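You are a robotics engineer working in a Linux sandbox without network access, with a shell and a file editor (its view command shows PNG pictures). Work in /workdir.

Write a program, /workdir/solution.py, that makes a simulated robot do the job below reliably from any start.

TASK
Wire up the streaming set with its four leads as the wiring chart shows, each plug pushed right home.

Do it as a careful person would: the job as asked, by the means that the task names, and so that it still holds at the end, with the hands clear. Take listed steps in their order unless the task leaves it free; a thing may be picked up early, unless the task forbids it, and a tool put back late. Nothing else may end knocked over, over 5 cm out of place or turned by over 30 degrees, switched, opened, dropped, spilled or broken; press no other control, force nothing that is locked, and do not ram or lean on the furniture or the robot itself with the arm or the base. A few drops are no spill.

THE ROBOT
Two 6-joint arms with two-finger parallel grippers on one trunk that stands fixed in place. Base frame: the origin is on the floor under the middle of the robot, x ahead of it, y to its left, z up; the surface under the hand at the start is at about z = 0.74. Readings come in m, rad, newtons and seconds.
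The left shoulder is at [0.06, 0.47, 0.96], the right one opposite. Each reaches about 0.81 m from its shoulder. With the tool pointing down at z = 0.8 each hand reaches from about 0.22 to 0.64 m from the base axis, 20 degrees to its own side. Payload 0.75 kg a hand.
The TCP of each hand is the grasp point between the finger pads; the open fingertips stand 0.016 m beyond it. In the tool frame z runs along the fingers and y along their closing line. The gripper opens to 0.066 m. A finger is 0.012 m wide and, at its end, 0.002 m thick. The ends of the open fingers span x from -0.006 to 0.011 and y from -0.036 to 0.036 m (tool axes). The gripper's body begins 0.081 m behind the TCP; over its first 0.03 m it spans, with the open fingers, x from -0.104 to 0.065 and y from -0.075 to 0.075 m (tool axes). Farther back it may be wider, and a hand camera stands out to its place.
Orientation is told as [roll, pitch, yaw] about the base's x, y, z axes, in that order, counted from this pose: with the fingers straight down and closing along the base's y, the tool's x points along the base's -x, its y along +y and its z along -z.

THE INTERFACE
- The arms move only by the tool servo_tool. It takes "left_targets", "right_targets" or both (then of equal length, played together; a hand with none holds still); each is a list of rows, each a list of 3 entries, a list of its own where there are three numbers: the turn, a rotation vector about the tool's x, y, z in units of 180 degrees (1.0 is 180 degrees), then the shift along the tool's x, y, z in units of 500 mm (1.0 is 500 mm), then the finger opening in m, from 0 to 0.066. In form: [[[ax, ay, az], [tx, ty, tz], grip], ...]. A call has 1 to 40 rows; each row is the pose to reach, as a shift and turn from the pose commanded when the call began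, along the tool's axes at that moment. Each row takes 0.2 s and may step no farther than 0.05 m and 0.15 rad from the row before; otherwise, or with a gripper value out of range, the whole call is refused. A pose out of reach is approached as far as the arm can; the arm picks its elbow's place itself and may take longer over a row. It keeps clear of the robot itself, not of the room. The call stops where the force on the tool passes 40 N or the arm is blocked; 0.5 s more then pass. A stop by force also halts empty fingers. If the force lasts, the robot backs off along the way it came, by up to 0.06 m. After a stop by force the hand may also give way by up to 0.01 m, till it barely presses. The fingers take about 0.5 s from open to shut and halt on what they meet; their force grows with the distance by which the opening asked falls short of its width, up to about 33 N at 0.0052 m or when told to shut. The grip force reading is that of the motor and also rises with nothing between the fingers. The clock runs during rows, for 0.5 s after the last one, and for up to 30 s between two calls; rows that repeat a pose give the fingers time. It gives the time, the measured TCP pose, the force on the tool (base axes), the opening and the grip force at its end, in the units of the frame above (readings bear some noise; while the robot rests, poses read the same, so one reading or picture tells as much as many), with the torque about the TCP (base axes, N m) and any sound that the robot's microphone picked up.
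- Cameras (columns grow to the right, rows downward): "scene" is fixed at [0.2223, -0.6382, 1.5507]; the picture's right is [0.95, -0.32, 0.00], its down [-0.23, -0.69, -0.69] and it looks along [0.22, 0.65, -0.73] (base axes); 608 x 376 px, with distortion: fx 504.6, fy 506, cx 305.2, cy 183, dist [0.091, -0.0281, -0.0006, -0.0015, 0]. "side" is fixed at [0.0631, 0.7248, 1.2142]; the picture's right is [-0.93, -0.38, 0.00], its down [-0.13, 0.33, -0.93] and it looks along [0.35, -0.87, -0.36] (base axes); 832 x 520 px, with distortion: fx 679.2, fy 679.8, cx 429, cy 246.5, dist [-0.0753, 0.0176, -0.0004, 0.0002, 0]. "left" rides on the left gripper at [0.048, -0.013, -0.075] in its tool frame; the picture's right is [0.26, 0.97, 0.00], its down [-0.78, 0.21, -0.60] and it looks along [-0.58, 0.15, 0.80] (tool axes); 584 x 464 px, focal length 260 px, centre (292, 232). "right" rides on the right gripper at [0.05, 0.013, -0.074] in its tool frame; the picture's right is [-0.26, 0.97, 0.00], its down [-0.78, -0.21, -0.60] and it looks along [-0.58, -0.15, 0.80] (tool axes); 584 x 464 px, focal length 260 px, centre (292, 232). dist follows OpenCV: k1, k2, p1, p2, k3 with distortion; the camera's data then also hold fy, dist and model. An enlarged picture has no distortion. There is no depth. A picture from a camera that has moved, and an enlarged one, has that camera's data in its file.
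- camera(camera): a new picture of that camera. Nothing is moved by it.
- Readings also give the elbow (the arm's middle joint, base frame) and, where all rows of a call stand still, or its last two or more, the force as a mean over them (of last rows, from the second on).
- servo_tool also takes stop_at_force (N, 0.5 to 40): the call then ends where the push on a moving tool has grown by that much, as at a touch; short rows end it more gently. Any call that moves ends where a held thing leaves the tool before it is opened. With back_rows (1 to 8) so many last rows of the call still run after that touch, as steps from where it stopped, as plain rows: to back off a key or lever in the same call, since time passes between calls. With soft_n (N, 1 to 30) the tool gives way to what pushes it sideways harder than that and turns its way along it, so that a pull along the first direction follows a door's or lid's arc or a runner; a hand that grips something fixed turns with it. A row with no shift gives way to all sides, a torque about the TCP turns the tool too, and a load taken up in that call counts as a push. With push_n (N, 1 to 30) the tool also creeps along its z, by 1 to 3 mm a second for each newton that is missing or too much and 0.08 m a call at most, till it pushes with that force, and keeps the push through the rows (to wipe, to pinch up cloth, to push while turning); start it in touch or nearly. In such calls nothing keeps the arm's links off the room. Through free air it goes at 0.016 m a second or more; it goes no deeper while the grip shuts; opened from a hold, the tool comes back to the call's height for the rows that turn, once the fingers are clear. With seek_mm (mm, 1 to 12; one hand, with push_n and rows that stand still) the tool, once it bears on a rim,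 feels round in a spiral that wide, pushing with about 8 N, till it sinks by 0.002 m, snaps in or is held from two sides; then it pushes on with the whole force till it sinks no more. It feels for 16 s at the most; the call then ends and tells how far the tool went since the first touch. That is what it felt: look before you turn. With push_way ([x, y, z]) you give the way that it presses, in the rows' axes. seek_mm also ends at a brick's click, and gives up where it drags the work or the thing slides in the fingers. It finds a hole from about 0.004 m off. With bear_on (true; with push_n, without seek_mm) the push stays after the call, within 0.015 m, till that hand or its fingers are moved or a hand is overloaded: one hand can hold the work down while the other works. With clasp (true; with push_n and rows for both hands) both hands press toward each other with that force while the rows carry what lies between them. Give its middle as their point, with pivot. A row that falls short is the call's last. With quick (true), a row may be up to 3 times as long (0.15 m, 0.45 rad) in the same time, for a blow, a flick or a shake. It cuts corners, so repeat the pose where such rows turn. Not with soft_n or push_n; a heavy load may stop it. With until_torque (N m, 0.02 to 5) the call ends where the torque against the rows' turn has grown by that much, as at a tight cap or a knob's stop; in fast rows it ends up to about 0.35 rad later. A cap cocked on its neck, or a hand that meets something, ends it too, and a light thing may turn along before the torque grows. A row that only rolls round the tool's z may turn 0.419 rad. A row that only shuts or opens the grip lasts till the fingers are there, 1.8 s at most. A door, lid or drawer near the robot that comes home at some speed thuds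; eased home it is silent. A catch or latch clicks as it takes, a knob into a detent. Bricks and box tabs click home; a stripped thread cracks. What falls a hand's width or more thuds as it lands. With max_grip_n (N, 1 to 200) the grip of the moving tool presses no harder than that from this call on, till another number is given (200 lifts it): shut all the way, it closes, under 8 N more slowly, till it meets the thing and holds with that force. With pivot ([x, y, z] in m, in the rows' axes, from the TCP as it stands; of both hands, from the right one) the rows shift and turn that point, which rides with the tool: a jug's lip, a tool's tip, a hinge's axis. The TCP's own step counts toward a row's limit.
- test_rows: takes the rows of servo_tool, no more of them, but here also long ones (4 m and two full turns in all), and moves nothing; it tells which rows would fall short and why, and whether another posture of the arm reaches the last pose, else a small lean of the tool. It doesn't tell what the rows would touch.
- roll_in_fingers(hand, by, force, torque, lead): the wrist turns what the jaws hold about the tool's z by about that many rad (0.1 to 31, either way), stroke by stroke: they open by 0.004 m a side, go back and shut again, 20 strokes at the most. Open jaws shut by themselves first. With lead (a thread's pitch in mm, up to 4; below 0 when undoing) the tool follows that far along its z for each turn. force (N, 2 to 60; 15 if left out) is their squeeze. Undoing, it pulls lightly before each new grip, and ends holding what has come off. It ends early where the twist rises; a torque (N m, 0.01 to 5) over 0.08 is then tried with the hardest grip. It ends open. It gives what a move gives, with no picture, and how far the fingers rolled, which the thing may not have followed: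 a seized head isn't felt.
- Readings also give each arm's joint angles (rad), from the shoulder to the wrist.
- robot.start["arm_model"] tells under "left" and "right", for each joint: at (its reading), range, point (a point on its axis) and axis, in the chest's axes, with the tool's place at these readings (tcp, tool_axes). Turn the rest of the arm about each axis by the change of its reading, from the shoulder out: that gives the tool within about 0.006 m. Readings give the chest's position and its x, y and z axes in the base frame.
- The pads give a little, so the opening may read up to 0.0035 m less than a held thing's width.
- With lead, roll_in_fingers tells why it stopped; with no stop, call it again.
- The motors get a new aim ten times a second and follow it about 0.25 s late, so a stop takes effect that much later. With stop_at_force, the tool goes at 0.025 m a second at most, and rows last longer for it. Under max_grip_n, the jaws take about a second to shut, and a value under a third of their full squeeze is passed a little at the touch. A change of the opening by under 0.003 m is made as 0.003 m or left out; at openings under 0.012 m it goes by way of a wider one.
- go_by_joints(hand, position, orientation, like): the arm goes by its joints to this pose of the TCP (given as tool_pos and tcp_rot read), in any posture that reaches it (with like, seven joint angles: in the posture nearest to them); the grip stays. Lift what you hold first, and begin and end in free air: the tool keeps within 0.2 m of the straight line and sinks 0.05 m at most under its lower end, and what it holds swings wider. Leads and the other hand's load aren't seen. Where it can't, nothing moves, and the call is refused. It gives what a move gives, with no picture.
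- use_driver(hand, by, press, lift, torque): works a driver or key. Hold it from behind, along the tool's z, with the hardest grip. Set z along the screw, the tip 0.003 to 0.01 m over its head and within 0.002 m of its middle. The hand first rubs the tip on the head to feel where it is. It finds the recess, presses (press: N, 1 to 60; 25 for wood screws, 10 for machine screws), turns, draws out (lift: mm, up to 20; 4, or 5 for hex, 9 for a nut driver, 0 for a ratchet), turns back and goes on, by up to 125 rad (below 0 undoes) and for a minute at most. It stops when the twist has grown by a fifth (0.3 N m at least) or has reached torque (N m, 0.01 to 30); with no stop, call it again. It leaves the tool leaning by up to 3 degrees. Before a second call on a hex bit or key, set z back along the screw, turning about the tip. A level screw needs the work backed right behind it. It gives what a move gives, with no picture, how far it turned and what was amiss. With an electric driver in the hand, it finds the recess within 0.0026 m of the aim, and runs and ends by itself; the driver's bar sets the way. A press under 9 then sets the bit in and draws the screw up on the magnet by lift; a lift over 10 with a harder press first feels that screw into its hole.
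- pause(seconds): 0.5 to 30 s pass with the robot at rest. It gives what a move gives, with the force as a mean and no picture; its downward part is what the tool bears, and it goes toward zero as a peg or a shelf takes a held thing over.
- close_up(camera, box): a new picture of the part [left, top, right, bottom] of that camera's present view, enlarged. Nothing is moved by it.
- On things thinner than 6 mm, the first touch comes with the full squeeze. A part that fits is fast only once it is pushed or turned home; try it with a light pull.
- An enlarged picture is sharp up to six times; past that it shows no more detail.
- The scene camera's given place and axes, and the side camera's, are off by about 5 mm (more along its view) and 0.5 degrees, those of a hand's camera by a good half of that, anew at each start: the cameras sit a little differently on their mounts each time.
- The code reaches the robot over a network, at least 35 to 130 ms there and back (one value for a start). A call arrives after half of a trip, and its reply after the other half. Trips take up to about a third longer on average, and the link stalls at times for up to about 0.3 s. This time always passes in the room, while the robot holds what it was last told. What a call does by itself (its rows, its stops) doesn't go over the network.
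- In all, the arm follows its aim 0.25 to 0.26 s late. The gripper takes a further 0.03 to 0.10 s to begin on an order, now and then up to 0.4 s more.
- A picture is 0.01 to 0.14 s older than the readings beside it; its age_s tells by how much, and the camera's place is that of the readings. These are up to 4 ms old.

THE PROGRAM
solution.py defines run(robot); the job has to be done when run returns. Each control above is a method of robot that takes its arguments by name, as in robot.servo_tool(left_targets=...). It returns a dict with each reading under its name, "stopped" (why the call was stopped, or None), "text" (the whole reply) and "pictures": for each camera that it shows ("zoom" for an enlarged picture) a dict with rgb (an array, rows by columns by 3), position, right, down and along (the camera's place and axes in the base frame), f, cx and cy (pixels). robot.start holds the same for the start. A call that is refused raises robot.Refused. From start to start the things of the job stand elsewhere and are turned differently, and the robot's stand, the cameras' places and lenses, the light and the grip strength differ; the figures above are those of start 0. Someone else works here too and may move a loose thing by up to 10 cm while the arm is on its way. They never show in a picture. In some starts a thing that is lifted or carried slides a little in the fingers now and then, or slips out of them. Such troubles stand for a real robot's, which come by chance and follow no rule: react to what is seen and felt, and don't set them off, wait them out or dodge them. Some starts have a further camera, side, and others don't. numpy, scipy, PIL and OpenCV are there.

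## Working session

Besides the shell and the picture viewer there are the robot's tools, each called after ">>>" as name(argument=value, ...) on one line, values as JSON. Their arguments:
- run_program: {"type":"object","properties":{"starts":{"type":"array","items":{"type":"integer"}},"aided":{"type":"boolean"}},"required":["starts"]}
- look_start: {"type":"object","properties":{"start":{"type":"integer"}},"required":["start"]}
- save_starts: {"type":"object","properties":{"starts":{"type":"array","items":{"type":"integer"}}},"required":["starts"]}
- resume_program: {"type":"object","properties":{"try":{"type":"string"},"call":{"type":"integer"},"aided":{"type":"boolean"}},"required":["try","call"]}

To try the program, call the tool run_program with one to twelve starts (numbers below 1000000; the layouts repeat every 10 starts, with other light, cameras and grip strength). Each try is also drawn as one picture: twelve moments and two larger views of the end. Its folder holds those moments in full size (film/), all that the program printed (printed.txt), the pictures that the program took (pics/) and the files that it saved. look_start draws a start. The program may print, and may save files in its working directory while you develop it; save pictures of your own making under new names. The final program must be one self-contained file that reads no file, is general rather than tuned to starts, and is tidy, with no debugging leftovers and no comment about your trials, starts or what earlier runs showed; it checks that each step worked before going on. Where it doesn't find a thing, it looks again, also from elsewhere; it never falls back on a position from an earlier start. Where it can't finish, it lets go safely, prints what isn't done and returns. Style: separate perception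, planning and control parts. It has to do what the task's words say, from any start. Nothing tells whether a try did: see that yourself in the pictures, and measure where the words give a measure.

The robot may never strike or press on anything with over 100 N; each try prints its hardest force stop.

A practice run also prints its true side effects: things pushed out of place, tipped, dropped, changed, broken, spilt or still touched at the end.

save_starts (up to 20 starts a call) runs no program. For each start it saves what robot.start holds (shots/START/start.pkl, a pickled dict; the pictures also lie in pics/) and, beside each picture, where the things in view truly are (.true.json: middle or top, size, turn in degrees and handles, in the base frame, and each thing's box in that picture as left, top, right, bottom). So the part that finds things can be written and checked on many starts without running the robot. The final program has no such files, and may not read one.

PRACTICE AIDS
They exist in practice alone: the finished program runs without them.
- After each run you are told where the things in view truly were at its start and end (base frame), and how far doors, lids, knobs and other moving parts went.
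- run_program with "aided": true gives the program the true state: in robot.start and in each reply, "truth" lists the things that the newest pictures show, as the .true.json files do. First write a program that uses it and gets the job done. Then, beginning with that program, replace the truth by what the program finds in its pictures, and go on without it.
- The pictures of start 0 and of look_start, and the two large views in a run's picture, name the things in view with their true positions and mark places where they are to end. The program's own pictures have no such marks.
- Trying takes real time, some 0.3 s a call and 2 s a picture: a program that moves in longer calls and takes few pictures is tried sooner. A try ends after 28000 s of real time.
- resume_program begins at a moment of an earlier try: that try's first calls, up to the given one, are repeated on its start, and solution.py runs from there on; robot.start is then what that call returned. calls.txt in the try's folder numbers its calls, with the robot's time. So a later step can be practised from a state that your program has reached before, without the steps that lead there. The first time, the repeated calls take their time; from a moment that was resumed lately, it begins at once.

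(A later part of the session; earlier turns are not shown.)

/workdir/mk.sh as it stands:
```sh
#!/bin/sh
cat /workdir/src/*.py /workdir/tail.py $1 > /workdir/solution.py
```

```bash
cd /workdir; sed -n 1,330p src/d_control.py
```

```text
# ======================================================================================================
# Control
# ======================================================================================================

class Setback(Exception):
    """A step did not work, and the plan has to be made anew."""


class Surprise(Exception):
    """A plug does not lie as the plan took it to."""


class Arm:
    """An arm as its motors read it. Its joints are springs with friction: each trails its aim by some play."""

    PLAY = np.array([5.3, 12.5, 8.2, 1.7, 1.3, 4.5]) * 1e-3
    STIFFNESS = np.array([85.0, 100.0, 200.0, 42.0, 45.0, 10.0])

    def __init__(self, robot, side):
        self.robot, self.side = robot, side
        self.chain = Kinematics(robot.start, side)
        self.grip = WIDE_OPEN
        self.lead = np.zeros(6)
        self.read(robot.start)
        self.mount = inv(camera_pose(robot.start["pictures"][side])) @ self.pose

    def read(self, reply):
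        self.reply = reply
        self.gap = reply[self.side + "_finger_gap"]
        self.joints = np.array(reply[self.side + "_joint angles"])[self.chain.used]
        self.arrive(frame(reply[self.side + "_tool_pos"], *reply[self.side + "_tcp_rot"]) @ FINGERS_DOWN)

    def arrive(self, pose):
        self.pose = pose
        self.joints = self.chain.solve(pose, self.joints)[0]

    def play(self, aims):
        """Give the motors these aims, one to a row, with more rows between those that lie far apart."""
        fine = [self.joints + self.lead]
        for aim in aims:
            count = steps_between(self.chain.forward(fine[-1])[0], self.chain.forward(aim)[0], 0.042, 0.125)
            fine.extend(np.linspace(fine[-1], aim, count + 1)[1:])
        for first in range(1, len(fine), 40):
            some = fine[first:first + 40]
            start = inv(self.chain.forward(self.joints + self.lead)[0])
            steps = [untwist(start @ self.chain.forward(aim)[0]) for aim in some]
            rows = [[(step[3:] / np.pi).tolist(), (step[:3] / 0.5).tolist(), self.grip] for step in steps]
            reply = self.robot.servo_tool(**{self.side + "_targets": rows})
            self.read(reply)
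            self.lead = np.zeros(6) if reply["stopped"] else some[-1] - self.joints
            if reply["stopped"]:
                break
        return reply

    def follow(self, path):
        """Move through these joint angles and come to rest at the last."""
        aims, before, lead = [], self.joints, np.clip(self.lead, -self.PLAY, self.PLAY)
        for joints in path:
            moved = abs(joints - before) > 0.7e-3
            lead = np.where(moved, np.sign(joints - before) * self.PLAY, lead)
            before = np.where(moved, joints, before)
            aims.append(joints + lead)
        reply = self.play(aims + aims[-1:])
        if not reply["stopped"]:
            self.lead = lead
        return reply

    def ramp(self, aim, rows):
        """Bring the motors' aim evenly to this one."""
        return self.play([*np.linspace(self.joints + self.lead, aim, rows + 1)[1:], aim])

    def picture(self, box=None):
        reply = self.robot.close_up(camera=self.side, box=box) if box else self.robot.camera(camera=self.side)
        picture = reply["pictures"]["zoom" if box else self.side]
        self.arrive(camera_pose(picture) @ self.mount)
        return picture


class Hand:
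    """An arm with its camera, moved and read in the set's frame."""

    TRAVEL_HEIGHT = 0.042

    def __init__(self, robot, side):
        self.arm = Arm(robot, side)
        self.side = 1 if side == "left" else -1
        self.lens = robot.start["pictures"][side]
        self.mount = self.arm.mount
        self.cast = colour_cast(self.lens)
        self.calibration = Calibration(self.arm.chain)
        self.active = True
        self.eases = {}

    @property
    def pose(self):
        return self.calibration.pose(self.arm.joints)

    @property
    def camera(self):
        """The set's pose in the camera."""
        return self.mount @ inv(self.pose)

    def ease(self, pose):
        """How easily the hand takes this pose; 1 is just enough."""
        key = np.round(pose, 4).tobytes()
        if key not in self.eases:
            bearing = np.arctan2(0.47 - self.side * pose[1, 3], 0.4)
            usual = np.array([bearing, 0.7, 1.5, -0.5 * self.side, 0.8, bearing])
            joints, reached = self.calibration.solve(pose, usual)
            self.eases[key] = self.arm.chain.ease(joints) if reached else -1.0
        return self.eases[key]

    def go(self, *poses, stride=0.03):
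        """Move along straight lines through these poses."""
        path, start = [self.arm.joints], self.pose
        for end in poses:
            for share in np.linspace(0, 1, steps_between(start, end, stride, 0.1) + 1)[1:]:
                joints, reached = self.calibration.solve(between(start, end, share), path[-1])
                path += [joints] * reached
            start = end
        if not reached:
            raise Setback(f"a pose is out of the {self.arm.side} hand's reach")
        self.active = True
        stopped = self.arm.follow(path[1:])["stopped"]
        if stopped:
            raise Setback(stopped.split(": ")[-1].split(";")[0])

    def travel(self, pose, *onward, stride=0.03):
        """Go up, across and down, so as to pass over the plugs and cords."""
        ends = [shifted(p, z=self.TRAVEL_HEIGHT - p[2, 3]) for p in (self.pose, pose) if p[2, 3] < self.TRAVEL_HEIGHT]
        self.go(*ends, pose, *onward, stride=stride)

    def nudge(self, shift, force=0.0, point=(0, 0, 0), rows=2):
        """Shift the motors' aim, and add to it what bears straight toward the set with this force at this point."""
        arm = self.arm
        aim = arm.joints + arm.lead
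        turn = arm.pose[:3, :3] @ self.pose[:3, :3].T
        aim = arm.chain.solve(shifted(arm.chain.forward(aim)[0], *turn @ shift), aim)[0]
        slopes = self.calibration.model(arm.joints)[1][:, 6:12]
        torques = force * slopes.T @ np.r_[1, 0, 0, np.cross(point, [1, 0, 0])]
        return arm.ramp(aim + torques / Arm.STIFFNESS, rows)

        self.arm.grip = float(min(opening, WIDE_OPEN))
        self.arm.play([self.arm.joints + self.arm.lead])

    def relax(self):
        self.arm.ramp(self.arm.joints, 3)

    def let_go(self):
        """Stop pressing, open the fingers a little and draw them back."""
        self.relax()
        self.set_grip(self.arm.gap + 12 * MM)
        self.go(backed(self.pose, max(0.03, 0.02 - self.pose[2, 3])), stride=0.01)

    def park(self):
        if self.active:
            self.travel(self.calibration.from_base(hand_at(0.32, 0.33 * self.side, 0.98)))
            self.active = False

    def look(self, at=None, zoom=1):
        """A view through the camera, enlarged round a point of the set's frame if one is given."""
        box = None
        if at is not None:
            size, (x, y, depth) = np.array(self.lens["rgb"].shape[1::-1]), apply(self.camera, at)
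            middle = np.array([x, y]) / depth * self.lens["f"] + [self.lens["cx"], self.lens["cy"]]
            middle = np.clip(middle, size / zoom / 2, size - size / zoom / 2)
            box = [int(edge) for edge in np.r_[middle - size / zoom / 2, middle + size / zoom / 2]]
        view = View(self.arm.picture(box), self.cast)
        view.hidden = view.paint(finger_hulls(self.arm.gap), self.mount, 2 + zoom)
        return view

    def locate(self, view, search=False):
        """Correct the hand's pose by the set in this view, and tell whether the set was seen well."""
        guess, cov = self.camera, self.calibration.doubt(self.arm.joints)
        fit = fit_set(view, guess, guess, cov)
        if search and fit.share < 0.8:
            fit = find_set(view, guess, cov)
        if fit.share < 0.7 or fit.count < (100 if not self.calibration.sightings else 20):
            return False
        self.calibration.learn(self.arm.joints, inv(fit.pose) @ self.mount, fit.information)
        return True


class Hold:
    """A plug in a hand's fingers, with its pose in the tool's frame."""

    def __init__(self, hand, kind, held, width):
        self.hand, self.kind, self.held, self.width = hand, kind, held, width

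    @property
    def pose(self):
        return self.hand.pose @ self.held

    @property
    def lost(self):
        return not -2.5 * MM < self.hand.arm.gap - self.width < 1.5 * MM

    def carrying(self, pose):
        """The hand's pose that gives the plug this one."""
        return pose @ inv(self.held)

    @property
    def pinch(self):
        """The point of the plug's axis, in its own frame, that lies between the finger ends."""
        return apply(inv(self.held), [0, 0, FINGER_TIP - 4 * MM]) * [1, 0, 0]

    def measure(self):
        """See how the plug sits in the fingers now."""
        if self.lost:
            raise Setback(f"the {self.kind} plug is not between the fingers")
        view = self.hand.look(apply(self.pose, [-12 * MM, 0, 0]), 3)
        fit = find_held_plug(view, self.kind, self.hand.mount @ self.held)
        if fit.share < 0.5:
            raise Setback(f"the {self.kind} plug is not seen between the fingers")
        self.held = inv(self.hand.mount) @ fit.pose


class Insertion:
    """A held plug on its way into a socket, aimed at a point that may lie a little aside from the mouth's middle."""

    LEAD = 1.5 * MM
    MOST_FORCE = 22.0

    def __init__(self, hold, socket, aside=(0.0, 0.0)):
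        self.hold, self.hand = hold, hold.hand
        self.tongue = KINDS[hold.kind].tongue
        self.mouth = seat_of(socket)[:3, 3] + (0, *aside)
        self.snapped = False

    def offset(self, point):
        """Where a point of the plug is, counted from the mouth."""
        return apply(self.hold.pose, point) - self.mouth

    @property
    def tip(self):
        return self.offset([self.tongue, 0, 0])

    def before(self, distance):
        """The hand's pose with the tongue so far before the mouth."""
        return self.hold.carrying(frame(self.mouth - (self.tongue + distance, 0, 0)))

    def line_up(self):
        """Creep up to the mouth in ever shorter steps, so that each joint keeps sliding the same way."""
        self.hand.go(self.before(11 * MM), stride=4 * MM)
        for step in range(7):
            if self.tip[0] > -0.9 * MM and (step > 4 or np.linalg.norm(self.tip[1:]) < 0.7 * MM):
                break
            self.hand.nudge(-self.tip * [0.5 if step == 0 else 0.6, 0.7, 0.7])
            if step == 0:
                self.hold.measure()

    def press(self, aimed=0.0):
        """Bear on the plug along its axis, harder where it sticks, till it snaps home or will go no farther.

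        The motors' aim, so far at the given depth, is kept just ahead of the plug and the fingers are kept on
        its axis, as it jams under a sideways load. Tells whether the plug is in far enough to be let go.
        """
        force, gained, overshoot, pinch = 0.0, 0.0, 0.0, self.hold.pinch
        while overshoot < 6 * MM:
            depth, start = self.tip[0], self.hand.pose[0, 3]
            more = min(1.5 if gained > MM else 3.5, self.MOST_FORCE - force)
            overshoot += 2 * MM * (more == 0)
            onward = max(min(depth + self.LEAD, self.tongue + MM) + overshoot - aimed, 0)
            astray = self.tip[1:] if depth < 1.6 * MM else self.offset(self.hold.pinch)[1:]
            sideways = -0.7 * (astray - np.clip(astray, -0.3 * MM, 0.3 * MM))
            reply = self.hand.nudge([onward, *sideways], more, self.mouth)
            force, aimed, gained = force + more, aimed + onward, self.hand.pose[0, 3] - start
            self.snapped = "snap" in reply["text"]
            if self.snapped or self.hold.lost:
                return self.snapped or depth > 3 * MM
            self.hold.measure()
            on_rim = self.tip[0] < min(0.2 * MM * (force - 6.5), 1.6 * MM)
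            slid = self.hold.pinch[0] - pinch[0] > 3 * MM
            bottomed = force == self.MOST_FORCE and self.tip[0] > self.tongue + 0.5 * MM
            if reply["stopped"] or on_rim or slid or bottomed:
                break
        return self.tip[0] > 3 * MM and np.linalg.norm(self.tip[1:]) < 2.5 * MM

    def withdraw(self):
        self.hand.relax()
        self.hand.go(shifted(self.hand.pose, x=-6 * MM), self.before(0.02), stride=4 * MM)


class Wiring:
    """The job as a whole."""

    AIMS = np.array([(0, 0), (0, 0), (0, -1.2), (1.2, 0), (-1.2, 0), (0, 1.2)]) * MM

    def __init__(self, robot):
        self.robot = robot
        self.hands = [Hand(robot, side) for side in ("left", "right")]
        self.bench = Bench()
        self.doubtful = set()
        self.hold = None
        self.checked = True
        self.wary = True
        self.patience = 200

    def use(self, hand):
        for other in self.hands:
            if other is not hand:
                other.park()

    def look(self, hand, at=None, zoom=1):
        """A view in which the plugs that are in their sockets count as hidden."""
        view = hand.look(at, zoom)
        for socket in self.bench.stand_offs:
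            view.hidden |= view.paint(HULLS[socket.kind], hand.camera @ seat_of(socket), 3 * zoom)
        return view

    # ---- Finding the set and the plugs ----

    def calibrate(self, hand):
        self.use(hand)
        for x, y, z in ((0.36, 0.05, 0.97), (0.33, 0.15, 1.0), (0.36, -0.03, 0.94), (0.39, 0.1, 0.92)):
            hand.travel(hand.calibration.from_base(hand_at(x, y * hand.side, z, 27 * DEG)))
            picture = hand.arm.picture()
            view = View(picture, hand.cast)
            fingers = fit_fingers(view, hand.arm.gap, hand.mount)
            hand.mount = fingers.pose if fingers.share > 0.6 else hand.mount
            view.hidden = view.paint(finger_hulls(hand.arm.gap), hand.mount, 3)
            if fingers.share > 0.6 and hand.locate(view, search=True):
                break
        else:
            raise Setback("the set was not found")
        for y, pitch, yaw in ((0.03, 25, -15), (0.14, 20, -25), (0.10, 27, 15)):
            pose = hand.calibration.from_base(hand_at(0.38, y * hand.side, 0.87, pitch * DEG, yaw * hand.side * DEG))
```

```bash
cd /workdir; sed -n 330,602p src/d_control.py
```

```text
            pose = hand.calibration.from_base(hand_at(0.38, y * hand.side, 0.87, pitch * DEG, yaw * hand.side * DEG))
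            hand.travel(pose)
            self.observe(hand, search=True)

    def observe(self, hand, search=False):
        """Look, and bring the list of loose plugs up to date."""
        view = self.look(hand)
        hand.locate(view, search)
        found = find_plugs(view, hand.camera, self.bench.loose)
        unseen = [old._replace(share=0.9 * old.share) for old in self.bench.loose if not in_full_view(view, hand.camera, old)]
        wanted, self.bench.loose = Counter(socket.kind for socket in self.bench.empty), []
        for plug in distinct(found + unseen):
            if wanted[plug.kind] > 0:
                wanted[plug.kind] -= 1
                self.bench.loose.append(plug)
        return view

    def search(self):
        """Look over the table from one place after another, till no plug is missing."""
        rounds = [(-0.13, 0.16, 0, (0.05, 0.2)), (-0.2, 0.16, 0, (0.0, 0.12, 0.3)), (-0.13, 0.07, 25, (0.0, 0.08, 0.16, 0.28)),
                  (-0.28, 0.16, 0, (0.05, 0.2)), (-0.11, 0.12, 0, (0.0, 0.12, 0.34))]
        for x, z, pitch, ys in rounds:
            for hand in sorted(self.hands, key=lambda hand: not hand.active):
                poses = [hand.calibration.from_base(hand_at(0.35, y * hand.side, 0.9, pitch * DEG)) for y in ys]
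                for pose in sorted(poses, key=lambda pose: abs(pose[1, 3] - hand.pose[1, 3])):
                    pose = shifted(pose, x=x - pose[0, 3], z=z - pose[2, 3])
                    if self.bench.missing and hand.ease(pose) > 1:
                        self.use(hand)
                        hand.arm.grip = WIDE_OPEN
                        hand.travel(pose)
                        self.observe(hand)

    def inspect(self):
        """Look at one of the doubtful sockets: is a plug in it, and is it home?"""
        def viewpoint(hand, socket):
            poses = [hand_at(-0.055, socket.y + hand.side * aside, 0.055, pitch) for aside in (0, 0.02) for pitch in PITCHES]
            return next((pose for pose in poses if hand.ease(pose) > 2), None)

        choices = [(hand, socket) for hand in self.hands for socket in self.doubtful if viewpoint(hand, socket) is not None]
        if not choices:
            self.doubtful.clear()
            return
        hand, socket = min(choices, key=lambda c: abs(c[0].pose[1, 3] - c[1].y) + (not c[0].active))
        self.use(hand)
        self.doubtful.remove(socket)
        hand.arm.grip = WIDE_OPEN
        for shift in ((0, 0, 0), (-0.025, 0.015 * hand.side, 0), (0.02, 0, 0.02)):
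            hand.travel(shifted(viewpoint(hand, socket), *shift))
            hand.locate(hand.look())
            distance = stand_off(hand.look((-0.015, socket.y, 0), 3), hand.camera, socket)
            if distance is not None:
                self.bench.stand_offs[socket] = distance
                return
        self.bench.stand_offs.pop(socket, None)
        self.bench.snapped.discard(socket)

    # ---- Taking a plug and laying it down ----

    def close_on(self, plug, grasp, leeway=2.5 * MM):
        hand, goal = grasp.hand, plug.pose @ grasp.pose
        self.checked = False
        self.bench.surveys.clear()
        for near, hopeless in ((1, 5), (1, 3), (1.5, 2), (2, 2)):
            hand.go(goal, stride=5 * MM)
            error = (abs(hand.pose - goal)[:3, 3] / (2.5 * MM, leeway, 1.2 * MM)).max()
            if error < near:
                break
            if error >= hopeless:
                hand.go(backed(hand.pose, 0.04), stride=0.01)
                raise Setback(f"the fingers did not get round the {plug.kind} plug")
        held = inv(hand.pose) @ plug.pose
        held[1, 3] = 0
        self.hold = Hold(hand, plug.kind, held, grasp.width)
        hand.set_grip(0.0)
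        if self.hold.lost or hand.arm.gap > grasp.width + 0.3 * MM:
            raise Setback(f"the fingers did not close on the {plug.kind} plug alone")

    def survey(self, plug, grasp):
        """Look at a loose plug from above and along the fingers. Gives it as it lies now, with the cords round it."""
        hand, sights = grasp.hand, []
        hand.arm.grip = WIDE_OPEN
        for steeply in (True, False):
            pose = overlook(hand, plug) if steeply else None
            hand.travel(backed(plug.pose @ grasp.pose, 0.06) if pose is None else pose)
            sights.append((self.observe(hand), hand.camera))
            plug = next((other for other in self.bench.loose if same_plug(plug, other)), None)
            if plug is None or hand.ease(plug.pose @ grasp.pose) < 0.7:
                raise Surprise
        plug = self.look_closely(hand, plug)
        self.bench.surveys.append((plug, find_cords(sights, plug)))
        return plug

    def look_closely(self, hand, plug):
        seen = fit_lying_plug(self.look(hand, middle_of(plug), 2.5), hand.camera, plug.kind, plug.pose)
        self.bench.loose = self.bench.others(plug)
        if seen.share < 0.55:
            raise Surprise
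        self.bench.loose.append(seen._replace(pose=lying(plug.kind, *middle_of(seen)[:2], heading(seen.pose))))
        return self.bench.loose[-1]

    def take(self, plug, grasp):
        """Take a loose plug, draw it out from under any cord and lift it."""
        hand = grasp.hand
        self.use(hand)
        plug = self.survey(plug, grasp)
        cords = self.bench.cords_round(plug)
        out = drawn_out(plug, grasp.pose, cords)
        if self.wary and hand.ease(out) < 0.7 or not Obstacles(cords=cords if self.wary else NO_CORDS).admit(
                plug.pose @ grasp.pose, grasp.opening - 3 * MM):
            raise Surprise
        back = (out - plug.pose @ grasp.pose)[:3, 3] * (hand.ease(out) >= 0.7)
        hand.arm.grip = grasp.opening
        hand.go(backed(plug.pose @ grasp.pose, 0.02), stride=0.01)
        plug = self.look_closely(hand, plug)
        self.bench.loose = self.bench.others(plug)
        self.close_on(plug, grasp)
        raised = shifted(hand.pose, *back + (0, 0, 0.012))
        hand.go(shifted(hand.pose, z=4 * MM), shifted(raised, z=-8 * MM), raised, backed(raised, 0.02), stride=0.01)

    def lay_down(self, place):
        hold, hand = self.hold, self.hold.hand
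        pose = hold.carrying(place)
        lowest = apply(pose, FINGER_POINTS)[:, 2].min()
        pose = shifted(pose, z=max(TABLE + MM - lowest, 0.5 * MM))
        hand.travel(backed(pose, 0.03), stride=0.02)
        hand.go(pose, stride=6 * MM)
        self.hold = None
        hand.let_go()
        self.bench.used_spots.append(middle_of(Plug(hold.kind, place, 1))[:2])
        hand.arm.grip = WIDE_OPEN
        hand.travel(backed(pose, 0.07))
        self.observe(hand)

    def put_back(self):
        """Get a hand free again after a setback."""
        hold, hand = self.hold, self.hold.hand
        self.bench.setbacks[hold] += 1
        if hand.arm.gap > 3 * MM and hold.pose[2, 3] > TABLE + 0.015 and self.bench.setbacks[hold] < 3:
            hand.relax()
            hand.go(shifted(hand.pose, x=min(0, -0.04 - hold.pose[0, 3])), stride=6 * MM)
            spots = free_places(Plug(hold.kind, hold.pose, 1), self.bench)
            places = (lying(hold.kind, *spot, 0) for spot in spots)
            place = next((place for place in places if hand.ease(hold.carrying(place)) > 1), None)
            if place is not None:
                return self.lay_down(place)
        self.hold = None
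        hand.let_go()

    # ---- Plugging in ----

    def plug_in(self, socket):
        """Put the held plug into this socket, if need be feeling for its mouth a little to each side."""
        hold, hand = self.hold, self.hold.hand

        def check_hold():
            hold.measure()
            if not fit_to_push(hand, socket, hold.held):
                raise Setback(f"the {socket.kind} plug sits badly in the fingers")

        check_hold()
        hand.travel(*(Insertion(hold, socket).before(distance) for distance in (0.032, 0.02)), stride=0.02)
        for aside in self.AIMS:
            insertion = Insertion(hold, socket, aside)
            hand.locate(self.look(hand))
            check_hold()
            self.doubtful.add(socket)
            insertion.line_up()
            if insertion.press():
                return self.leave(socket, insertion)
            insertion.withdraw()
            self.doubtful.discard(socket)
        raise Setback(f"the {socket.kind} plug does not find its way in")

    def push_again(self, socket):
        """Take a new, deeper hold of a plug that is in its socket but not home, and push it in."""
        plug = Plug(socket.kind, seat_of(socket) @ frame((-self.bench.stand_offs[socket], 0, 0)), 1)
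        self.bench.setbacks[socket.name] += 1
        self.bench.snapped.discard(socket)
        grasp = grasp_for(self.hands, plug, socket, Obstacles())
        if grasp is None:
            raise Setback(f"the plug in {socket.name} is out of reach")
        hand, grasp = grasp.hand, grasp._replace(pose=shifted(grasp.pose, z=-4 * MM))
        self.use(hand)
        hand.arm.grip = grasp.opening
        hand.travel(backed(plug.pose @ grasp.pose, 0.045))
        hand.locate(self.look(hand))
        hand.go(backed(plug.pose @ grasp.pose, 0.02), stride=0.01)
        self.doubtful.add(socket)
        self.close_on(plug, grasp, 1.0 * MM)
        self.hold.measure()
        insertion = Insertion(self.hold, socket)
        aimed = insertion.tip[0] + insertion.LEAD
        hand.go(shifted(hand.pose, x=insertion.LEAD))
        insertion.press(aimed)
        self.leave(socket, insertion)

    def leave(self, socket, insertion):
        if insertion.snapped:
            self.bench.snapped.add(socket)
        self.hold = None
        insertion.hand.let_go()

    # ---- The job ----

    def carry_out(self, job):
        try:
            self.take(job.plug, job.grasp)
            if job.place is None:
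                self.plug_in(job.socket)
            else:
                self.lay_down(job.place)
        except Surprise:
            self.bench.setbacks[job.socket] += 0.1
        except Setback:
            self.bench.setbacks[job.socket] += 1
            raise

    def step(self):
        """Do the next thing that needs doing, and tell whether there was any."""
        short = [socket for socket in self.bench.stand_offs if not self.bench.is_home(socket) and self.bench.setbacks[socket.name] < 4]
        raw = [hand for hand in self.hands if len(hand.calibration.sightings) < 3]
        if self.hold:
            self.put_back()
        elif raw:
            self.calibrate(raw[0])
        elif self.doubtful:
            self.inspect()
        elif short:
            self.push_again(short[0])
        elif job := self.next_job():
            self.carry_out(job)
        elif not self.checked:
            self.checked = True
            self.doubtful.update(self.bench.stand_offs)
        else:
            return False
        return True

    def next_job(self):
        """The next job. If cords bar every way to the plugs, the fingers have to push past them."""
        for _ in range(2):
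            self.search()
            for self.wary in (True, False):
                if job := plan_job(self.hands, self.bench):
                    return job
                self.bench.surveys.clear()
            if not self.bench.loose:
                break
            self.bench.loose = []
        return None

    def attempt(self, action):
        """Run an action, and tell whether there may be more to do."""
        try:
            return action()
        except (Setback, self.robot.Refused) as setback:
            print(f"Setback: {setback}.")
            self.patience -= 4
            return True

    def work(self):
        while self.patience > 0 and self.attempt(self.step):
            self.patience -= 1
        while self.hold:
            self.attempt(self.put_back)
        for hand in self.hands:
            self.attempt(hand.park)
        undone = [socket.name for socket in SOCKETS if socket.wired and not self.bench.is_home(socket)]
        print("Not plugged home: " + ", ".join(undone) + "." if undone else "All eight plugs are home.")


def run(robot):
    Wiring(robot).work()
```

```bash
cd /workdir; cp -r src old/src_022; ./mk.sh; tail -5 solution.py; cat jobs.py; cat seg.sh brief.sh; ls runs | tail -15
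```

```text
    finally:
        _p('real',round(_time.time()-t),'cpu',round(_time.process_time()))
        _pk.dump(_LOG,open('out.pkl','wb'));_pk.dump(_SNAPS,open('snaps.pkl','wb'));_pk.dump(_VIEWS,open('views.pkl','wb'));_pk.dump(_STATE.get('cords'),open('cords.pkl','wb'));open('notes.txt','w').write('\n'.join(_NOTES)+'\n')
_run=run
def run(robot): _guarded(_run,robot)
import sys,re,glob
for r in sys.argv[1:]:
  for d in sorted(glob.glob(f'runs/{r}*')):
    out=[]
    for l in open(d+'/notes.txt'):
        l=l.replace('array(','').replace('np.float64','');n=l.split()[0][1:] if l.strip() else ''
        if ' JOB ' in l:
            m=re.search(r"JOB \((.*), '(left|right)', \[(.*?),(.*?)\]\), (\d+), '(.*)\|",l)
            if not m: out.append(f'{n}:NONE');continue
            t=m.group(1);t='MOVE'+str([round(float(x)) for x in re.findall(r'-?\d+\.\d*',t)[:2]]).replace(' ','') if 'MOVE' in t else t.strip("'").replace('computer','co').replace('capture','ca').replace('console','cs').replace(' ','')
            out.append(f"{n}:{m.group(6)}){m.group(2)[0].upper()}{-float(m.group(3)):.0f}/{-float(m.group(4)):.0f}>{t}")
        elif 'WAYOUT' in l: out.append('out'+l.split()[-1])
        elif 'WITHDRAW' in l: out.append('WD')
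        elif 'PUSH AGAIN' in l: out.append('again')
        elif 'Setback' in l: out.append(f"{n}:!{l.split('Setback: ')[1].strip()[:40]}")
        elif 'pop' in l or 'thud' in l or '40 N' in l: out.append(f"{n}:!{re.search('pop|thud|40 N',l).group(0)}")
        elif 'DROP' in l: out.append(f'{n}:DROP')
        elif 'Traceback' in l: out.append('CRASH')
    print(d[5:],' '.join(out))
#!/bin/sh
awk -F'[][ ]' -v a=$2 -v b=$3 '$2>=a && $2<=b' runs/$1*/notes.txt | sed -e 's/array(//g; s/np.float64//g; s/  */ /g' | cut -c1-${4:-170}
#!/bin/sh
# one line per event of note
grep -E 'JOB|PRINT|PUT BACK|PUSH AGAIN|WITHDRAW|WAYOUT|PRESSED .* False|>>.*(stopped|pop|thud)|Trace|Error|STANDOFF.*(None| [1-9][0-9]*\.[0-9] [01]\.)' runs/$1*/notes.txt | sed -e 's/array(//g; s/np.float64//g' | cut -c1-${2:-130}
020_start109
020_start111
020_start112
021_start110
021_start112
021_start113
021_start114
021_start118
021_start119
022_start120
022_start121
022_start122
022_start125
022_start126
022_start127
```

>>> run_program(starts=[130,131,132,133,134,135,136,137,138,139])

```text
start 130: the program ran to its end; ended at 390 s after 431 calls; force stops 0; side effects: none; picture: runs/023_start130/film.png
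truly, at the start (base frame, m): video lead middle [0.271, 0.126, 0.743]; video plug middle [0.389, 0.165, 0.745], turned -85.0 degrees; video plug middle [0.394, 0.109, 0.745], turned -85.0 degrees; network lead middle [0.326, 0.031, 0.743]; network plug middle [0.452, 0.03, 0.746], turned -104.0 degrees; network plug middle [0.438, -0.025, 0.746], turned -104.0 degrees; sound lead middle [0.303, -0.119, 0.745]; sound plug middle [0.408, -0.071, 0.745], turned -84.0 degrees; sound plug middle [0.436, -0.112, 0.745], turned -79.0 degrees; usb lead middle [0.299, -0.157, 0.743]; usb plug middle [0.424, -0.178, 0.745], turned -108.0 degrees; usb plug middle [0.396, -0.226, 0.745], turned -110.0 degrees; worn stick module middle [0.405, -0.39, 0.757], turned -90.0 degrees; new stick module middle [0.439, -0.52, 0.775], turned -89.0 degrees; gamepad faceplate middle [0.445, -0.54, 0.776], turned -90.0 degrees; game cartridge middle [0.325, 0.365, 0.748], turned -6.0 degrees
truly, at the end (base frame, m): video lead middle [0.363, 0.074, 0.765]; video plug middle [0.478, 0.135, 0.787], turned -90.0 degrees; video plug middle [0.478, 0.016, 0.787], turned -90.0 degrees; network lead middle [0.379, -0.037, 0.767]; network plug middle [0.483, 0.085, 0.787], turned -90.0 degrees; network plug middle [0.482, -0.16, 0.787], turned -90.0 degrees; sound lead middle [0.369, -0.15, 0.768]; sound plug middle [0.483, -0.062, 0.787], turned -90.0 degrees; sound plug middle [0.483, -0.238, 0.787], turned -90.0 degrees; usb lead middle [0.363, -0.158, 0.764]; usb plug middle [0.479, -0.1, 0.787], turned -89.0 degrees; usb plug middle [0.479, -0.2, 0.787], turned -89.0 degrees; game cartridge middle [0.325, 0.365, 0.748], turned -6.0 degrees; worn stick module middle [0.405, -0.39, 0.757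], turned -90.0 degrees; portable drive middle [0.455, 0.365, 0.748], turned 5.0 degrees; brown postal box right front ear middle [0.288, 0.469, 0.741], turned to -0.0 degrees (shut 90.0, open 0.0)
truly, parts that move: brown postal box right front ear turns from 90 (shut) to 0 (open) degrees: -0 at the start, -0 to -0 on the way, -0 at the end; brown postal box right side turns from 90 (shut) to 0 (open) degrees: 0 at the start, 0 to 0 on the way, 0 at the end
Setback: the fingers did not get round the usb plug.
All eight plugs are home.

start 131: the program ran to its end; ended at 323 s after 349 calls; force stops 0; side effects: none; picture: runs/023_start131/film.png
truly, at the start (base frame, m): video lead middle [0.27, 0.018, 0.743]; video plug middle [0.379, 0.077, 0.745], turned -75.0 degrees; video plug middle [0.394, 0.023, 0.745], turned -75.0 degrees; network lead middle [0.268, -0.067, 0.743]; network plug middle [0.387, -0.027, 0.746], turned -84.0 degrees; network plug middle [0.393, -0.083, 0.746], turned -84.0 degrees; sound lead middle [0.326, -0.29, 0.743]; sound plug middle [0.408, -0.194, 0.745], turned -53.0 degrees; sound plug middle [0.442, -0.239, 0.745], turned -53.0 degrees; usb lead middle [0.326, -0.406, 0.743]; usb plug middle [0.427, -0.336, 0.745], turned -68.0 degrees; usb plug middle [0.448, -0.388, 0.745], turned -68.0 degrees; worn stick module middle [0.405, -0.49, 0.757], turned -90.0 degrees; game cartridge middle [0.325, 0.265, 0.748], turned -6.0 degrees; portable drive middle [0.455, 0.265, 0.748], turned 5.0 degrees; new stick module middle [0.439, -0.62, 0.775], turned -89.0 degrees
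truly, at the end (base frame, m): video lead middle [0.362, -0.026, 0.764]; video plug middle [0.478, 0.035, 0.786], turned -91.0 degrees; video plug middle [0.478, -0.084, 0.787], turned -90.0 degrees; network lead middle [0.379, -0.137, 0.767]; network plug middle [0.483, -0.015, 0.787], turned -90.0 degrees; network plug middle [0.482, -0.26, 0.787], turned -90.0 degrees; sound lead middle [0.369, -0.249, 0.766]; sound plug middle [0.483, -0.162, 0.787], turned -90.0 degrees; sound plug middle [0.483, -0.338, 0.787], turned -90.0 degrees; usb lead middle [0.363, -0.253, 0.764]; usb plug middle [0.479, -0.2, 0.787], turned -90.0 degrees; usb plug middle [0.479, -0.3, 0.787], turned -90.0 degrees; brown postal box right front ear middle [0.288, 0.369, 0.741], turned to -0.0 degrees (shut 90.0, open 0.0); game cartridge middle [0.325, 0.265, 0.748], turned -6.0 degrees; brown postal box right side middle [0.378, 0.369, 0.741], turned to 0.0 degrees (shut 90.0, open 0.0); brown postal box front wall middle [0.29, 0.48, 0.741], turned to -0.0 degrees (shut 90.0, open 0.0)
truly, parts that move: brown postal box right side turns from 90 (shut) to 0 (open) degrees: 0 at the start, 0 to 0 on the way, 0 at the end; brown postal box right back ear turns from 90 (shut) to 0 (open) degrees: 0 at the start, 0 to 0 on the way, 0 at the end; brown postal box right front ear turns from 90 (shut) to 0 (open) degrees: -0 at the start, -0 to -0 on the way, -0 at the end; brown postal box front wall turns from 90 (shut) to 0 (open) degrees: -0 at the start, -0 to -0 on the way, -0 at the end
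All eight plugs are home.

start 132: the program ran to its end; ended at 402 s after 402 calls; force stops 0; side effects: none; picture: runs/023_start132/film.png
truly, at the start (base frame, m): video lead middle [0.314, 0.286, 0.743]; video plug middle [0.436, 0.306, 0.745], turned -94.0 degrees; video plug middle [0.432, 0.25, 0.745], turned -94.0 degrees; network lead middle [0.294, 0.12, 0.743]; network plug middle [0.419, 0.113, 0.746], turned -106.0 degrees; network plug middle [0.404, 0.059, 0.746], turned -106.0 degrees; sound lead middle [0.269, -0.06, 0.743]; sound plug middle [0.39, -0.024, 0.745], turned -87.0 degrees; sound plug middle [0.394, -0.08, 0.745], turned -87.0 degrees; usb lead middle [0.269, -0.182, 0.743]; usb plug middle [0.385, -0.139, 0.745], turned -83.0 degrees; usb plug middle [0.392, -0.195, 0.745], turned -83.0 degrees; worn stick module middle [0.405, -0.34, 0.757], turned -90.0 degrees; game cartridge middle [0.325, 0.415, 0.748], turned -6.0 degrees; portable drive middle [0.455, 0.415, 0.748], turned 5.0 degrees
truly, at the end (base frame, m): video lead middle [0.362, 0.126, 0.766]; video plug middle [0.478, 0.186, 0.787], turned -91.0 degrees; video plug middle [0.478, 0.066, 0.787], turned -90.0 degrees; network lead middle [0.379, 0.012, 0.767]; network plug middle [0.482, 0.135, 0.787], turned -90.0 degrees; network plug middle [0.482, -0.11, 0.787], turned -90.0 degrees; sound lead middle [0.369, -0.098, 0.766]; sound plug middle [0.483, -0.012, 0.787], turned -90.0 degrees; sound plug middle [0.483, -0.188, 0.787], turned -90.0 degrees; usb lead middle [0.363, -0.103, 0.764]; usb plug middle [0.479, -0.05, 0.787], turned -90.0 degrees; usb plug middle [0.479, -0.15, 0.787], turned -89.0 degrees; worn stick module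 middle [0.405, -0.34, 0.757], turned -90.0 degrees; game cartridge middle [0.325, 0.415, 0.748], turned -6.0 degrees; new stick module middle [0.439, -0.47, 0.775], turned -89.0 degrees; gamepad faceplate middle [0.445, -0.49, 0.776], turned -90.0 degrees
truly, parts that move: brown postal box right side turns from 90 (shut) to 0 (open) degrees: 0 at the start, 0 to 0 on the way, 0 at the end; brown postal box right back ear turns from 90 (shut) to 0 (open) degrees: 0 at the start, 0 to 0 on the way, 0 at the end
All eight plugs are home.

start 133: the program ran to its end; ended at 373 s after 382 calls; force stops 0; side effects: none; picture: runs/023_start133/film.png
truly, at the start (base frame, m): video lead middle [0.285, 0.107, 0.743]; video plug middle [0.403, 0.141, 0.745], turned -87.0 degrees; video plug middle [0.406, 0.085, 0.745], turned -87.0 degrees; network lead middle [0.287, 0.008, 0.743]; network plug middle [0.408, 0.032, 0.746], turned -87.0 degrees; network plug middle [0.411, -0.022, 0.746], turned -96.0 degrees; sound lead middle [0.29, -0.088, 0.743]; sound plug middle [0.413, -0.074, 0.745], turned -94.0 degrees; sound plug middle [0.411, -0.13, 0.745], turned -98.0 degrees; usb lead middle [0.317, -0.221, 0.743]; usb plug middle [0.438, -0.246, 0.745], turned -115.0 degrees; usb plug middle [0.415, -0.297, 0.745], turned -115.0 degrees; worn stick module middle [0.405, -0.39, 0.757], turned -90.0 degrees; game cartridge middle [0.325, 0.365, 0.748], turned -6.0 degrees; new stick module middle [0.439, -0.52, 0.775], turned -89.0 degrees; gamepad faceplate middle [0.445, -0.54, 0.776], turned -90.0 degrees
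truly, at the end (base frame, m): video lead middle [0.363, 0.075, 0.767]; video plug middle [0.478, 0.135, 0.789], turned -90.0 degrees; video plug middle [0.478, 0.016, 0.787], turned -90.0 degrees; network lead middle [0.38, -0.039, 0.766]; network plug middle [0.482, 0.085, 0.787], turned -90.0 degrees; network plug middle [0.482, -0.16, 0.787], turned -90.0 degrees; sound lead middle [0.369, -0.15, 0.765]; sound plug middle [0.483, -0.062, 0.787], turned -90.0 degrees; sound plug middle [0.483, -0.238, 0.787], turned -90.0 degrees; usb lead middle [0.371, -0.155, 0.769]; usb plug middle [0.479, -0.2, 0.788], turned -91.0 degrees; usb plug middle [0.479, -0.101, 0.788], turned -88.0 degrees; game cartridge middle [0.325, 0.365, 0.748], turned -6.0 degrees; worn stick module middle [0.405, -0.39, 0.757], turned -90.0 degrees; portable drive middle [0.455, 0.365, 0.748], turned 5.0 degrees; brown postal box right front ear middle [0.288, 0.469, 0.741], turned to -0.0 degrees (shut 90.0, open 0.0)
truly, parts that move: brown postal box right side turns from 90 (shut) to 0 (open) degrees: 0 at the start, 0 to 0 on the way, 0 at the end; brown postal box right back ear turns from 90 (shut) to 0 (open) degrees: 0 at the start, 0 to 0 on the way, 0 at the end; brown postal box front wall turns from 90 (shut) to 0 (open) degrees: -0 at the start, -0 to -0 on the way, -0 at the end; brown postal box right front ear turns from 90 (shut) to 0 (open) degrees: -0 at the start, -0 to -0 on the way, -0 at the end
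All eight plugs are home.

start 134: the program ran to its end; ended at 399 s after 420 calls; force stops 0; side effects: none; picture: runs/023_start134/film.png
truly, at the start (base frame, m): video lead middle [0.281, 0.234, 0.743]; video plug middle [0.404, 0.222, 0.745], turned -109.0 degrees; video plug middle [0.386, 0.169, 0.745], turned -109.0 degrees; network lead middle [0.281, -0.017, 0.743]; network plug middle [0.402, 0.017, 0.746], turned -87.0 degrees; network plug middle [0.405, -0.039, 0.746], turned -87.0 degrees; sound lead middle [0.308, -0.094, 0.743]; sound plug middle [0.443, -0.076, 0.745], turned -92.0 degrees; sound plug middle [0.417, -0.118, 0.745], turned -82.0 degrees; usb lead middle [0.296, -0.154, 0.743]; usb plug middle [0.408, -0.169, 0.745], turned -115.0 degrees; usb plug middle [0.407, -0.223, 0.745], turned -111.0 degrees; worn stick module middle [0.405, -0.39, 0.757], turned -90.0 degrees; game cartridge middle [0.325, 0.365, 0.748], turned -6.0 degrees; portable drive middle [0.455, 0.365, 0.748], turned 5.0 degrees; new stick module middle [0.439, -0.52, 0.775], turned -89.0 degrees
truly, at the end (base frame, m): video lead middle [0.362, 0.074, 0.765]; video plug middle [0.478, 0.135, 0.787], turned -90.0 degrees; video plug middle [0.478, 0.016, 0.787], turned -90.0 degrees; network lead middle [0.379, -0.039, 0.768]; network plug middle [0.482, 0.085, 0.787], turned -90.0 degrees; network plug middle [0.482, -0.16, 0.788], turned -90.0 degrees; sound lead middle [0.369, -0.149, 0.766]; sound plug middle [0.483, -0.062, 0.787], turned -90.0 degrees; sound plug middle [0.483, -0.238, 0.787], turned -90.0 degrees; usb lead middle [0.363, -0.156, 0.764]; usb plug middle [0.479, -0.1, 0.787], turned -90.0 degrees;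 usb plug middle [0.479, -0.2, 0.787], turned -90.0 degrees; game cartridge middle [0.325, 0.365, 0.748], turned -6.0 degrees; worn stick module middle [0.405, -0.39, 0.757], turned -90.0 degrees; portable drive middle [0.455, 0.365, 0.748], turned 5.0 degrees; brown postal box right front ear middle [0.288, 0.469, 0.741], turned to -0.0 degrees (shut 90.0, open 0.0)
truly, parts that move: brown postal box right side turns from 90 (shut) to 0 (open) degrees: 0 at the start, 0 to 0 on the way, 0 at the end; brown postal box right back ear turns from 90 (shut) to 0 (open) degrees: 0 at the start, 0 to 0 on the way, 0 at the end; brown postal box front wall turns from 90 (shut) to 0 (open) degrees: -0 at the start, -0 to -0 on the way, -0 at the end; brown postal box right front ear turns from 90 (shut) to 0 (open) degrees: -0 at the start, -0 to -0 on the way, -0 at the end
All eight plugs are home.

start 135: the program ran to its end; ended at 335 s after 366 calls; force stops 0; side effects: none; picture: runs/023_start135/film.png
truly, at the start (base frame, m): video lead middle [0.324, 0.169, 0.743]; video plug middle [0.434, 0.226, 0.745], turned -75.0 degrees; video plug middle [0.448, 0.172, 0.745], turned -75.0 degrees; network lead middle [0.288, 0.027, 0.743]; network plug middle [0.403, 0.078, 0.746], turned -79.0 degrees; network plug middle [0.414, 0.023, 0.746], turned -79.0 degrees; sound lead middle [0.301, -0.195, 0.743]; sound plug middle [0.4, -0.117, 0.745], turned -64.0 degrees; sound plug middle [0.424, -0.167, 0.745], turned -64.0 degrees; usb lead middle [0.299, -0.311, 0.743]; usb plug middle [0.407, -0.251, 0.745], turned -74.0 degrees; usb plug middle [0.422, -0.305, 0.745], turned -74.0 degrees; game cartridge middle [0.325, 0.365,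 0.748], turned -6.0 degrees; portable drive middle [0.455, 0.365, 0.748], turned 5.0 degrees
truly, at the end (base frame, m): video lead middle [0.363, 0.075, 0.766]; video plug middle [0.478, 0.135, 0.787], turned -91.0 degrees; video plug middle [0.479, 0.016, 0.787], turned -90.0 degrees; network lead middle [0.379, -0.039, 0.768]; network plug middle [0.483, 0.085, 0.787], turned -90.0 degrees; network plug middle [0.482, -0.16, 0.787], turned -90.0 degrees; sound lead middle [0.369, -0.15, 0.765]; sound plug middle [0.483, -0.062, 0.787], turned -90.0 degrees; sound plug middle [0.483, -0.238, 0.787], turned -90.0 degrees; usb lead middle [0.363, -0.149, 0.766]; usb plug middle [0.479, -0.1, 0.787], turned -90.0 degrees; usb plug middle [0.479, -0.2, 0.787], turned -90.0 degrees; game cartridge middle [0.325, 0.365, 0.748], turned -6.0 degrees; worn stick module middle [0.405, -0.39, 0.757], turned -90.0 degrees; portable drive middle [0.455, 0.365, 0.748], turned 5.0 degrees; brown postal box right front ear middle [0.288, 0.469, 0.741], turned to -0.0 degrees (shut 90.0, open 0.0)
truly, parts that move: brown postal box right front ear turns from 90 (shut) to 0 (open) degrees: -0 at the start, -0 to -0 on the way, -0 at the end; brown postal box right side turns from 90 (shut) to 0 (open) degrees: 0 at the start, 0 to 0 on the way, 0 at the end; brown postal box right back ear turns from 90 (shut) to 0 (open) degrees: 0 at the start, 0 to 0 on the way, 0 at the end
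All eight plugs are home.

start 136: the program ran to its end; ended at 358 s after 393 calls; force stops 0; side effects: none; picture: runs/023_start136/film.png
truly, at the start (base frame, m): video lead middle [0.287, 0.177, 0.743]; video plug middle [0.404, 0.218, 0.745], turned -83.0 degrees; video plug middle [0.41, 0.163, 0.745], turned -83.0 degrees; network lead middle [0.279, 0.017, 0.743]; network plug middle [0.403, 0.037, 0.746], turned -94.0 degrees; network plug middle [0.399, -0.019, 0.746], turned -94.0 degrees; sound lead middle [0.311, -0.121, 0.743]; sound plug middle [0.427, -0.073, 0.745], turned -83.0 degrees; sound plug middle [0.438, -0.129, 0.745], turned -81.0 degrees; usb lead middle [0.259, -0.155, 0.743]; usb plug middle [0.376, -0.194, 0.745], turned -117.0 degrees; usb plug middle [0.348, -0.24, 0.745], turned -121.0 degrees; worn stick module middle [0.405, -0.39, 0.757], turned -90.0 degrees; game cartridge middle [0.325, 0.365, 0.748], turned -6.0 degrees; portable drive middle [0.455, 0.365, 0.748], turned 5.0 degrees; new stick module middle [0.439, -0.52, 0.775], turned -89.0 degrees
truly, at the end (base frame, m): video lead middle [0.362, 0.076, 0.766]; video plug middle [0.478, 0.136, 0.788], turned -91.0 degrees; video plug middle [0.478, 0.016, 0.787], turned -90.0 degrees; network lead middle [0.379, -0.038, 0.768]; network plug middle [0.482, 0.085, 0.788], turned -90.0 degrees; network plug middle [0.482, -0.16, 0.787], turned -90.0 degrees; sound lead middle [0.369, -0.149, 0.767]; sound plug middle [0.483, -0.062, 0.787], turned -90.0 degrees; sound plug middle [0.483, -0.238, 0.787], turned -90.0 degrees; usb lead middle [0.363, -0.15, 0.765]; usb plug middle [0.479, -0.1, 0.787], turned -90.0 degrees; usb plug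 middle [0.479, -0.2, 0.788], turned -89.0 degrees; game cartridge middle [0.325, 0.365, 0.748], turned -6.0 degrees; worn stick module middle [0.405, -0.39, 0.757], turned -90.0 degrees; portable drive middle [0.455, 0.365, 0.748], turned 5.0 degrees; brown postal box right front ear middle [0.288, 0.469, 0.741], turned to -0.0 degrees (shut 90.0, open 0.0)
truly, parts that move: brown postal box right front ear turns from 90 (shut) to 0 (open) degrees: -0 at the start, -0 to -0 on the way, -0 at the end; brown postal box right side turns from 90 (shut) to 0 (open) degrees: 0 at the start, 0 to 0 on the way, 0 at the end; brown postal box right back ear turns from 90 (shut) to 0 (open) degrees: 0 at the start, 0 to 0 on the way, 0 at the end
All eight plugs are home.

start 137: the program ran to its end; ended at 355 s after 392 calls; force stops 0; side effects: none; picture: runs/023_start137/film.png
truly, at the start (base frame, m): video lead middle [0.3, 0.189, 0.743]; video plug middle [0.423, 0.205, 0.745], turned -96.0 degrees; video plug middle [0.417, 0.149, 0.745], turned -96.0 degrees; network lead middle [0.272, -0.042, 0.743]; network plug middle [0.359, 0.048, 0.746], turned -57.0 degrees; network plug middle [0.39, 0.0, 0.746], turned -57.0 degrees; sound lead middle [0.318, -0.152, 0.743]; sound plug middle [0.422, -0.082, 0.745], turned -69.0 degrees; sound plug middle [0.442, -0.135, 0.745], turned -69.0 degrees; usb lead middle [0.304, -0.295, 0.743]; usb plug middle [0.412, -0.235, 0.745], turned -74.0 degrees; usb plug middle [0.427, -0.288, 0.745], turned -74.0 degrees; game cartridge middle [0.325, 0.365, 0.748], turned -6.0 degrees; portable drive middle [0.455, 0.365, 0.748], turned 5.0 degrees; worn stick module middle [0.405, -0.39,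 0.757], turned -90.0 degrees; brown postal box right side middle [0.378, 0.469, 0.741], turned to 0.0 degrees (shut 90.0, open 0.0)
truly, at the end (base frame, m): video lead middle [0.362, 0.076, 0.766]; video plug middle [0.478, 0.135, 0.788], turned -91.0 degrees; video plug middle [0.478, 0.016, 0.787], turned -90.0 degrees; network lead middle [0.379, -0.039, 0.767]; network plug middle [0.482, 0.085, 0.787], turned -90.0 degrees; network plug middle [0.482, -0.16, 0.787], turned -90.0 degrees; sound lead middle [0.369, -0.147, 0.765]; sound plug middle [0.483, -0.062, 0.787], turned -90.0 degrees; sound plug middle [0.483, -0.238, 0.787], turned -90.0 degrees; usb lead middle [0.373, -0.161, 0.767]; usb plug middle [0.479, -0.2, 0.787], turned -91.0 degrees; usb plug middle [0.48, -0.1, 0.787], turned -90.0 degrees; game cartridge middle [0.325, 0.365, 0.748], turned -6.0 degrees; worn stick module middle [0.405, -0.39, 0.757], turned -90.0 degrees; portable drive middle [0.455, 0.365, 0.748], turned 5.0 degrees; brown postal box right front ear middle [0.288, 0.469, 0.741], turned to -0.0 degrees (shut 90.0, open 0.0)
truly, parts that move: brown postal box right side turns from 90 (shut) to 0 (open) degrees: 0 at the start, 0 to 0 on the way, 0 at the end; brown postal box right back ear turns from 90 (shut) to 0 (open) degrees: 0 at the start, 0 to 0 on the way, 0 at the end; brown postal box right front ear turns from 90 (shut) to 0 (open) degrees: -0 at the start, -0 to -0 on the way, -0 at the end
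All eight plugs are home.

start 138: the program ran to its end; ended at 387 s after 396 calls; force stops 0; side effects: none; picture: runs/023_start138/film.png
truly, at the start (base frame, m): video lead middle [0.303, 0.165, 0.743]; video plug middle [0.424, 0.193, 0.745], turned -90.0 degrees; video plug middle [0.424, 0.137, 0.745], turned -90.0 degrees; network lead middle [0.301, 0.045, 0.743]; network plug middle [0.415, 0.096, 0.746], turned -78.0 degrees; network plug middle [0.427, 0.041, 0.746], turned -79.0 degrees; sound lead middle [0.276, -0.034, 0.745]; sound plug middle [0.401, -0.065, 0.745], turned 82.0 degrees; sound plug middle [0.364, -0.098, 0.746], turned 44.0 degrees; usb lead middle [0.296, -0.202, 0.743]; usb plug middle [0.42, -0.198, 0.745], turned -101.0 degrees; usb plug middle [0.409, -0.252, 0.745], turned -101.0 degrees; game cartridge middle [0.325, 0.365, 0.748], turned -6.0 degrees; portable drive middle [0.455, 0.365, 0.748], turned 5.0 degrees; worn stick module middle [0.405, -0.39, 0.757], turned -90.0 degrees
truly, at the end (base frame, m): video lead middle [0.363, 0.075, 0.767]; video plug middle [0.478, 0.135, 0.788], turned -90.0 degrees; video plug middle [0.478, 0.016, 0.787], turned -90.0 degrees; network lead middle [0.378, -0.039, 0.77]; network plug middle [0.482, 0.085, 0.787], turned -90.0 degrees; network plug middle [0.482, -0.16, 0.788], turned -91.0 degrees; sound lead middle [0.384, -0.151, 0.771]; sound plug middle [0.483, -0.062, 0.787], turned 91.0 degrees; sound plug middle [0.482, -0.238, 0.787], turned 90.0 degrees; usb lead middle [0.363, -0.14, 0.766]; usb plug middle [0.479, -0.1, 0.787], turned -90.0 degrees; usb plug middle [0.479, -0.2, 0.788], turned -91.0 degrees; game cartridge middle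 [0.325, 0.365, 0.748], turned -6.0 degrees; worn stick module middle [0.405, -0.39, 0.757], turned -90.0 degrees; portable drive middle [0.455, 0.365, 0.748], turned 5.0 degrees; gamepad faceplate middle [0.445, -0.54, 0.776], turned -90.0 degrees
truly, parts that move: brown postal box right side turns from 90 (shut) to 0 (open) degrees: 0 at the start, 0 to 0 on the way, 0 at the end; brown postal box right back ear turns from 90 (shut) to 0 (open) degrees: 0 at the start, 0 to 0 on the way, 0 at the end
All eight plugs are home.

start 139: the program ran to its end; ended at 389 s after 419 calls; force stops 0; side effects: none; picture: runs/023_start139/film.png
truly, at the start (base frame, m): video lead middle [0.32, 0.106, 0.744]; video plug middle [0.441, 0.159, 0.745], turned -75.0 degrees; video plug middle [0.432, 0.108, 0.745], turned -70.0 degrees; network lead middle [0.3, 0.04, 0.744]; network plug middle [0.42, 0.046, 0.746], turned -101.0 degrees; network plug middle [0.421, 0.003, 0.746], turned -96.0 degrees; sound lead middle [0.291, -0.067, 0.743]; sound plug middle [0.417, -0.06, 0.745], turned -100.0 degrees; sound plug middle [0.408, -0.116, 0.745], turned -100.0 degrees; usb lead middle [0.311, -0.223, 0.743]; usb plug middle [0.431, -0.253, 0.745], turned -117.0 degrees; usb plug middle [0.405, -0.303, 0.745], turned -117.0 degrees; worn stick module middle [0.405, -0.39, 0.757], turned -90.0 degrees; game cartridge middle [0.325, 0.365, 0.748], turned -6.0 degrees; portable drive middle [0.455, 0.365, 0.748], turned 5.0 degrees; new stick module middle [0.439, -0.52, 0.775], turned -89.0 degrees
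truly, at the end (base frame, m): video lead middle [0.363, 0.075, 0.765]; video plug middle [0.478, 0.136, 0.788], turned -91.0 degrees; video plug middle [0.478, 0.016, 0.787], turned -90.0 degrees; network lead middle [0.378, -0.038, 0.77]; network plug middle [0.482, 0.085, 0.787], turned -90.0 degrees; network plug middle [0.482, -0.16, 0.787], turned -90.0 degrees; sound lead middle [0.369, -0.149, 0.766]; sound plug middle [0.483, -0.062, 0.787], turned -90.0 degrees; sound plug middle [0.483, -0.238, 0.787], turned -90.0 degrees; usb lead middle [0.371, -0.153, 0.767]; usb plug middle [0.479, -0.199, 0.787], turned -91.0 degrees; usb plug middle [0.48, -0.1, 0.787], turned -90.0 degrees; game cartridge middle [0.325, 0.365, 0.748], turned -6.0 degrees; worn stick module middle [0.405, -0.39, 0.757], turned -90.0 degrees; portable drive middle [0.455, 0.365, 0.748], turned 5.0 degrees; brown postal box right front ear middle [0.288, 0.469, 0.741], turned to -0.0 degrees (shut 90.0, open 0.0)
truly, parts that move: brown postal box right front ear turns from 90 (shut) to 0 (open) degrees: -0 at the start, -0 to -0 on the way, -0 at the end; brown postal box right side turns from 90 (shut) to 0 (open) degrees: 0 at the start, 0 to 0 on the way, 0 at the end
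All eight plugs are home.
```

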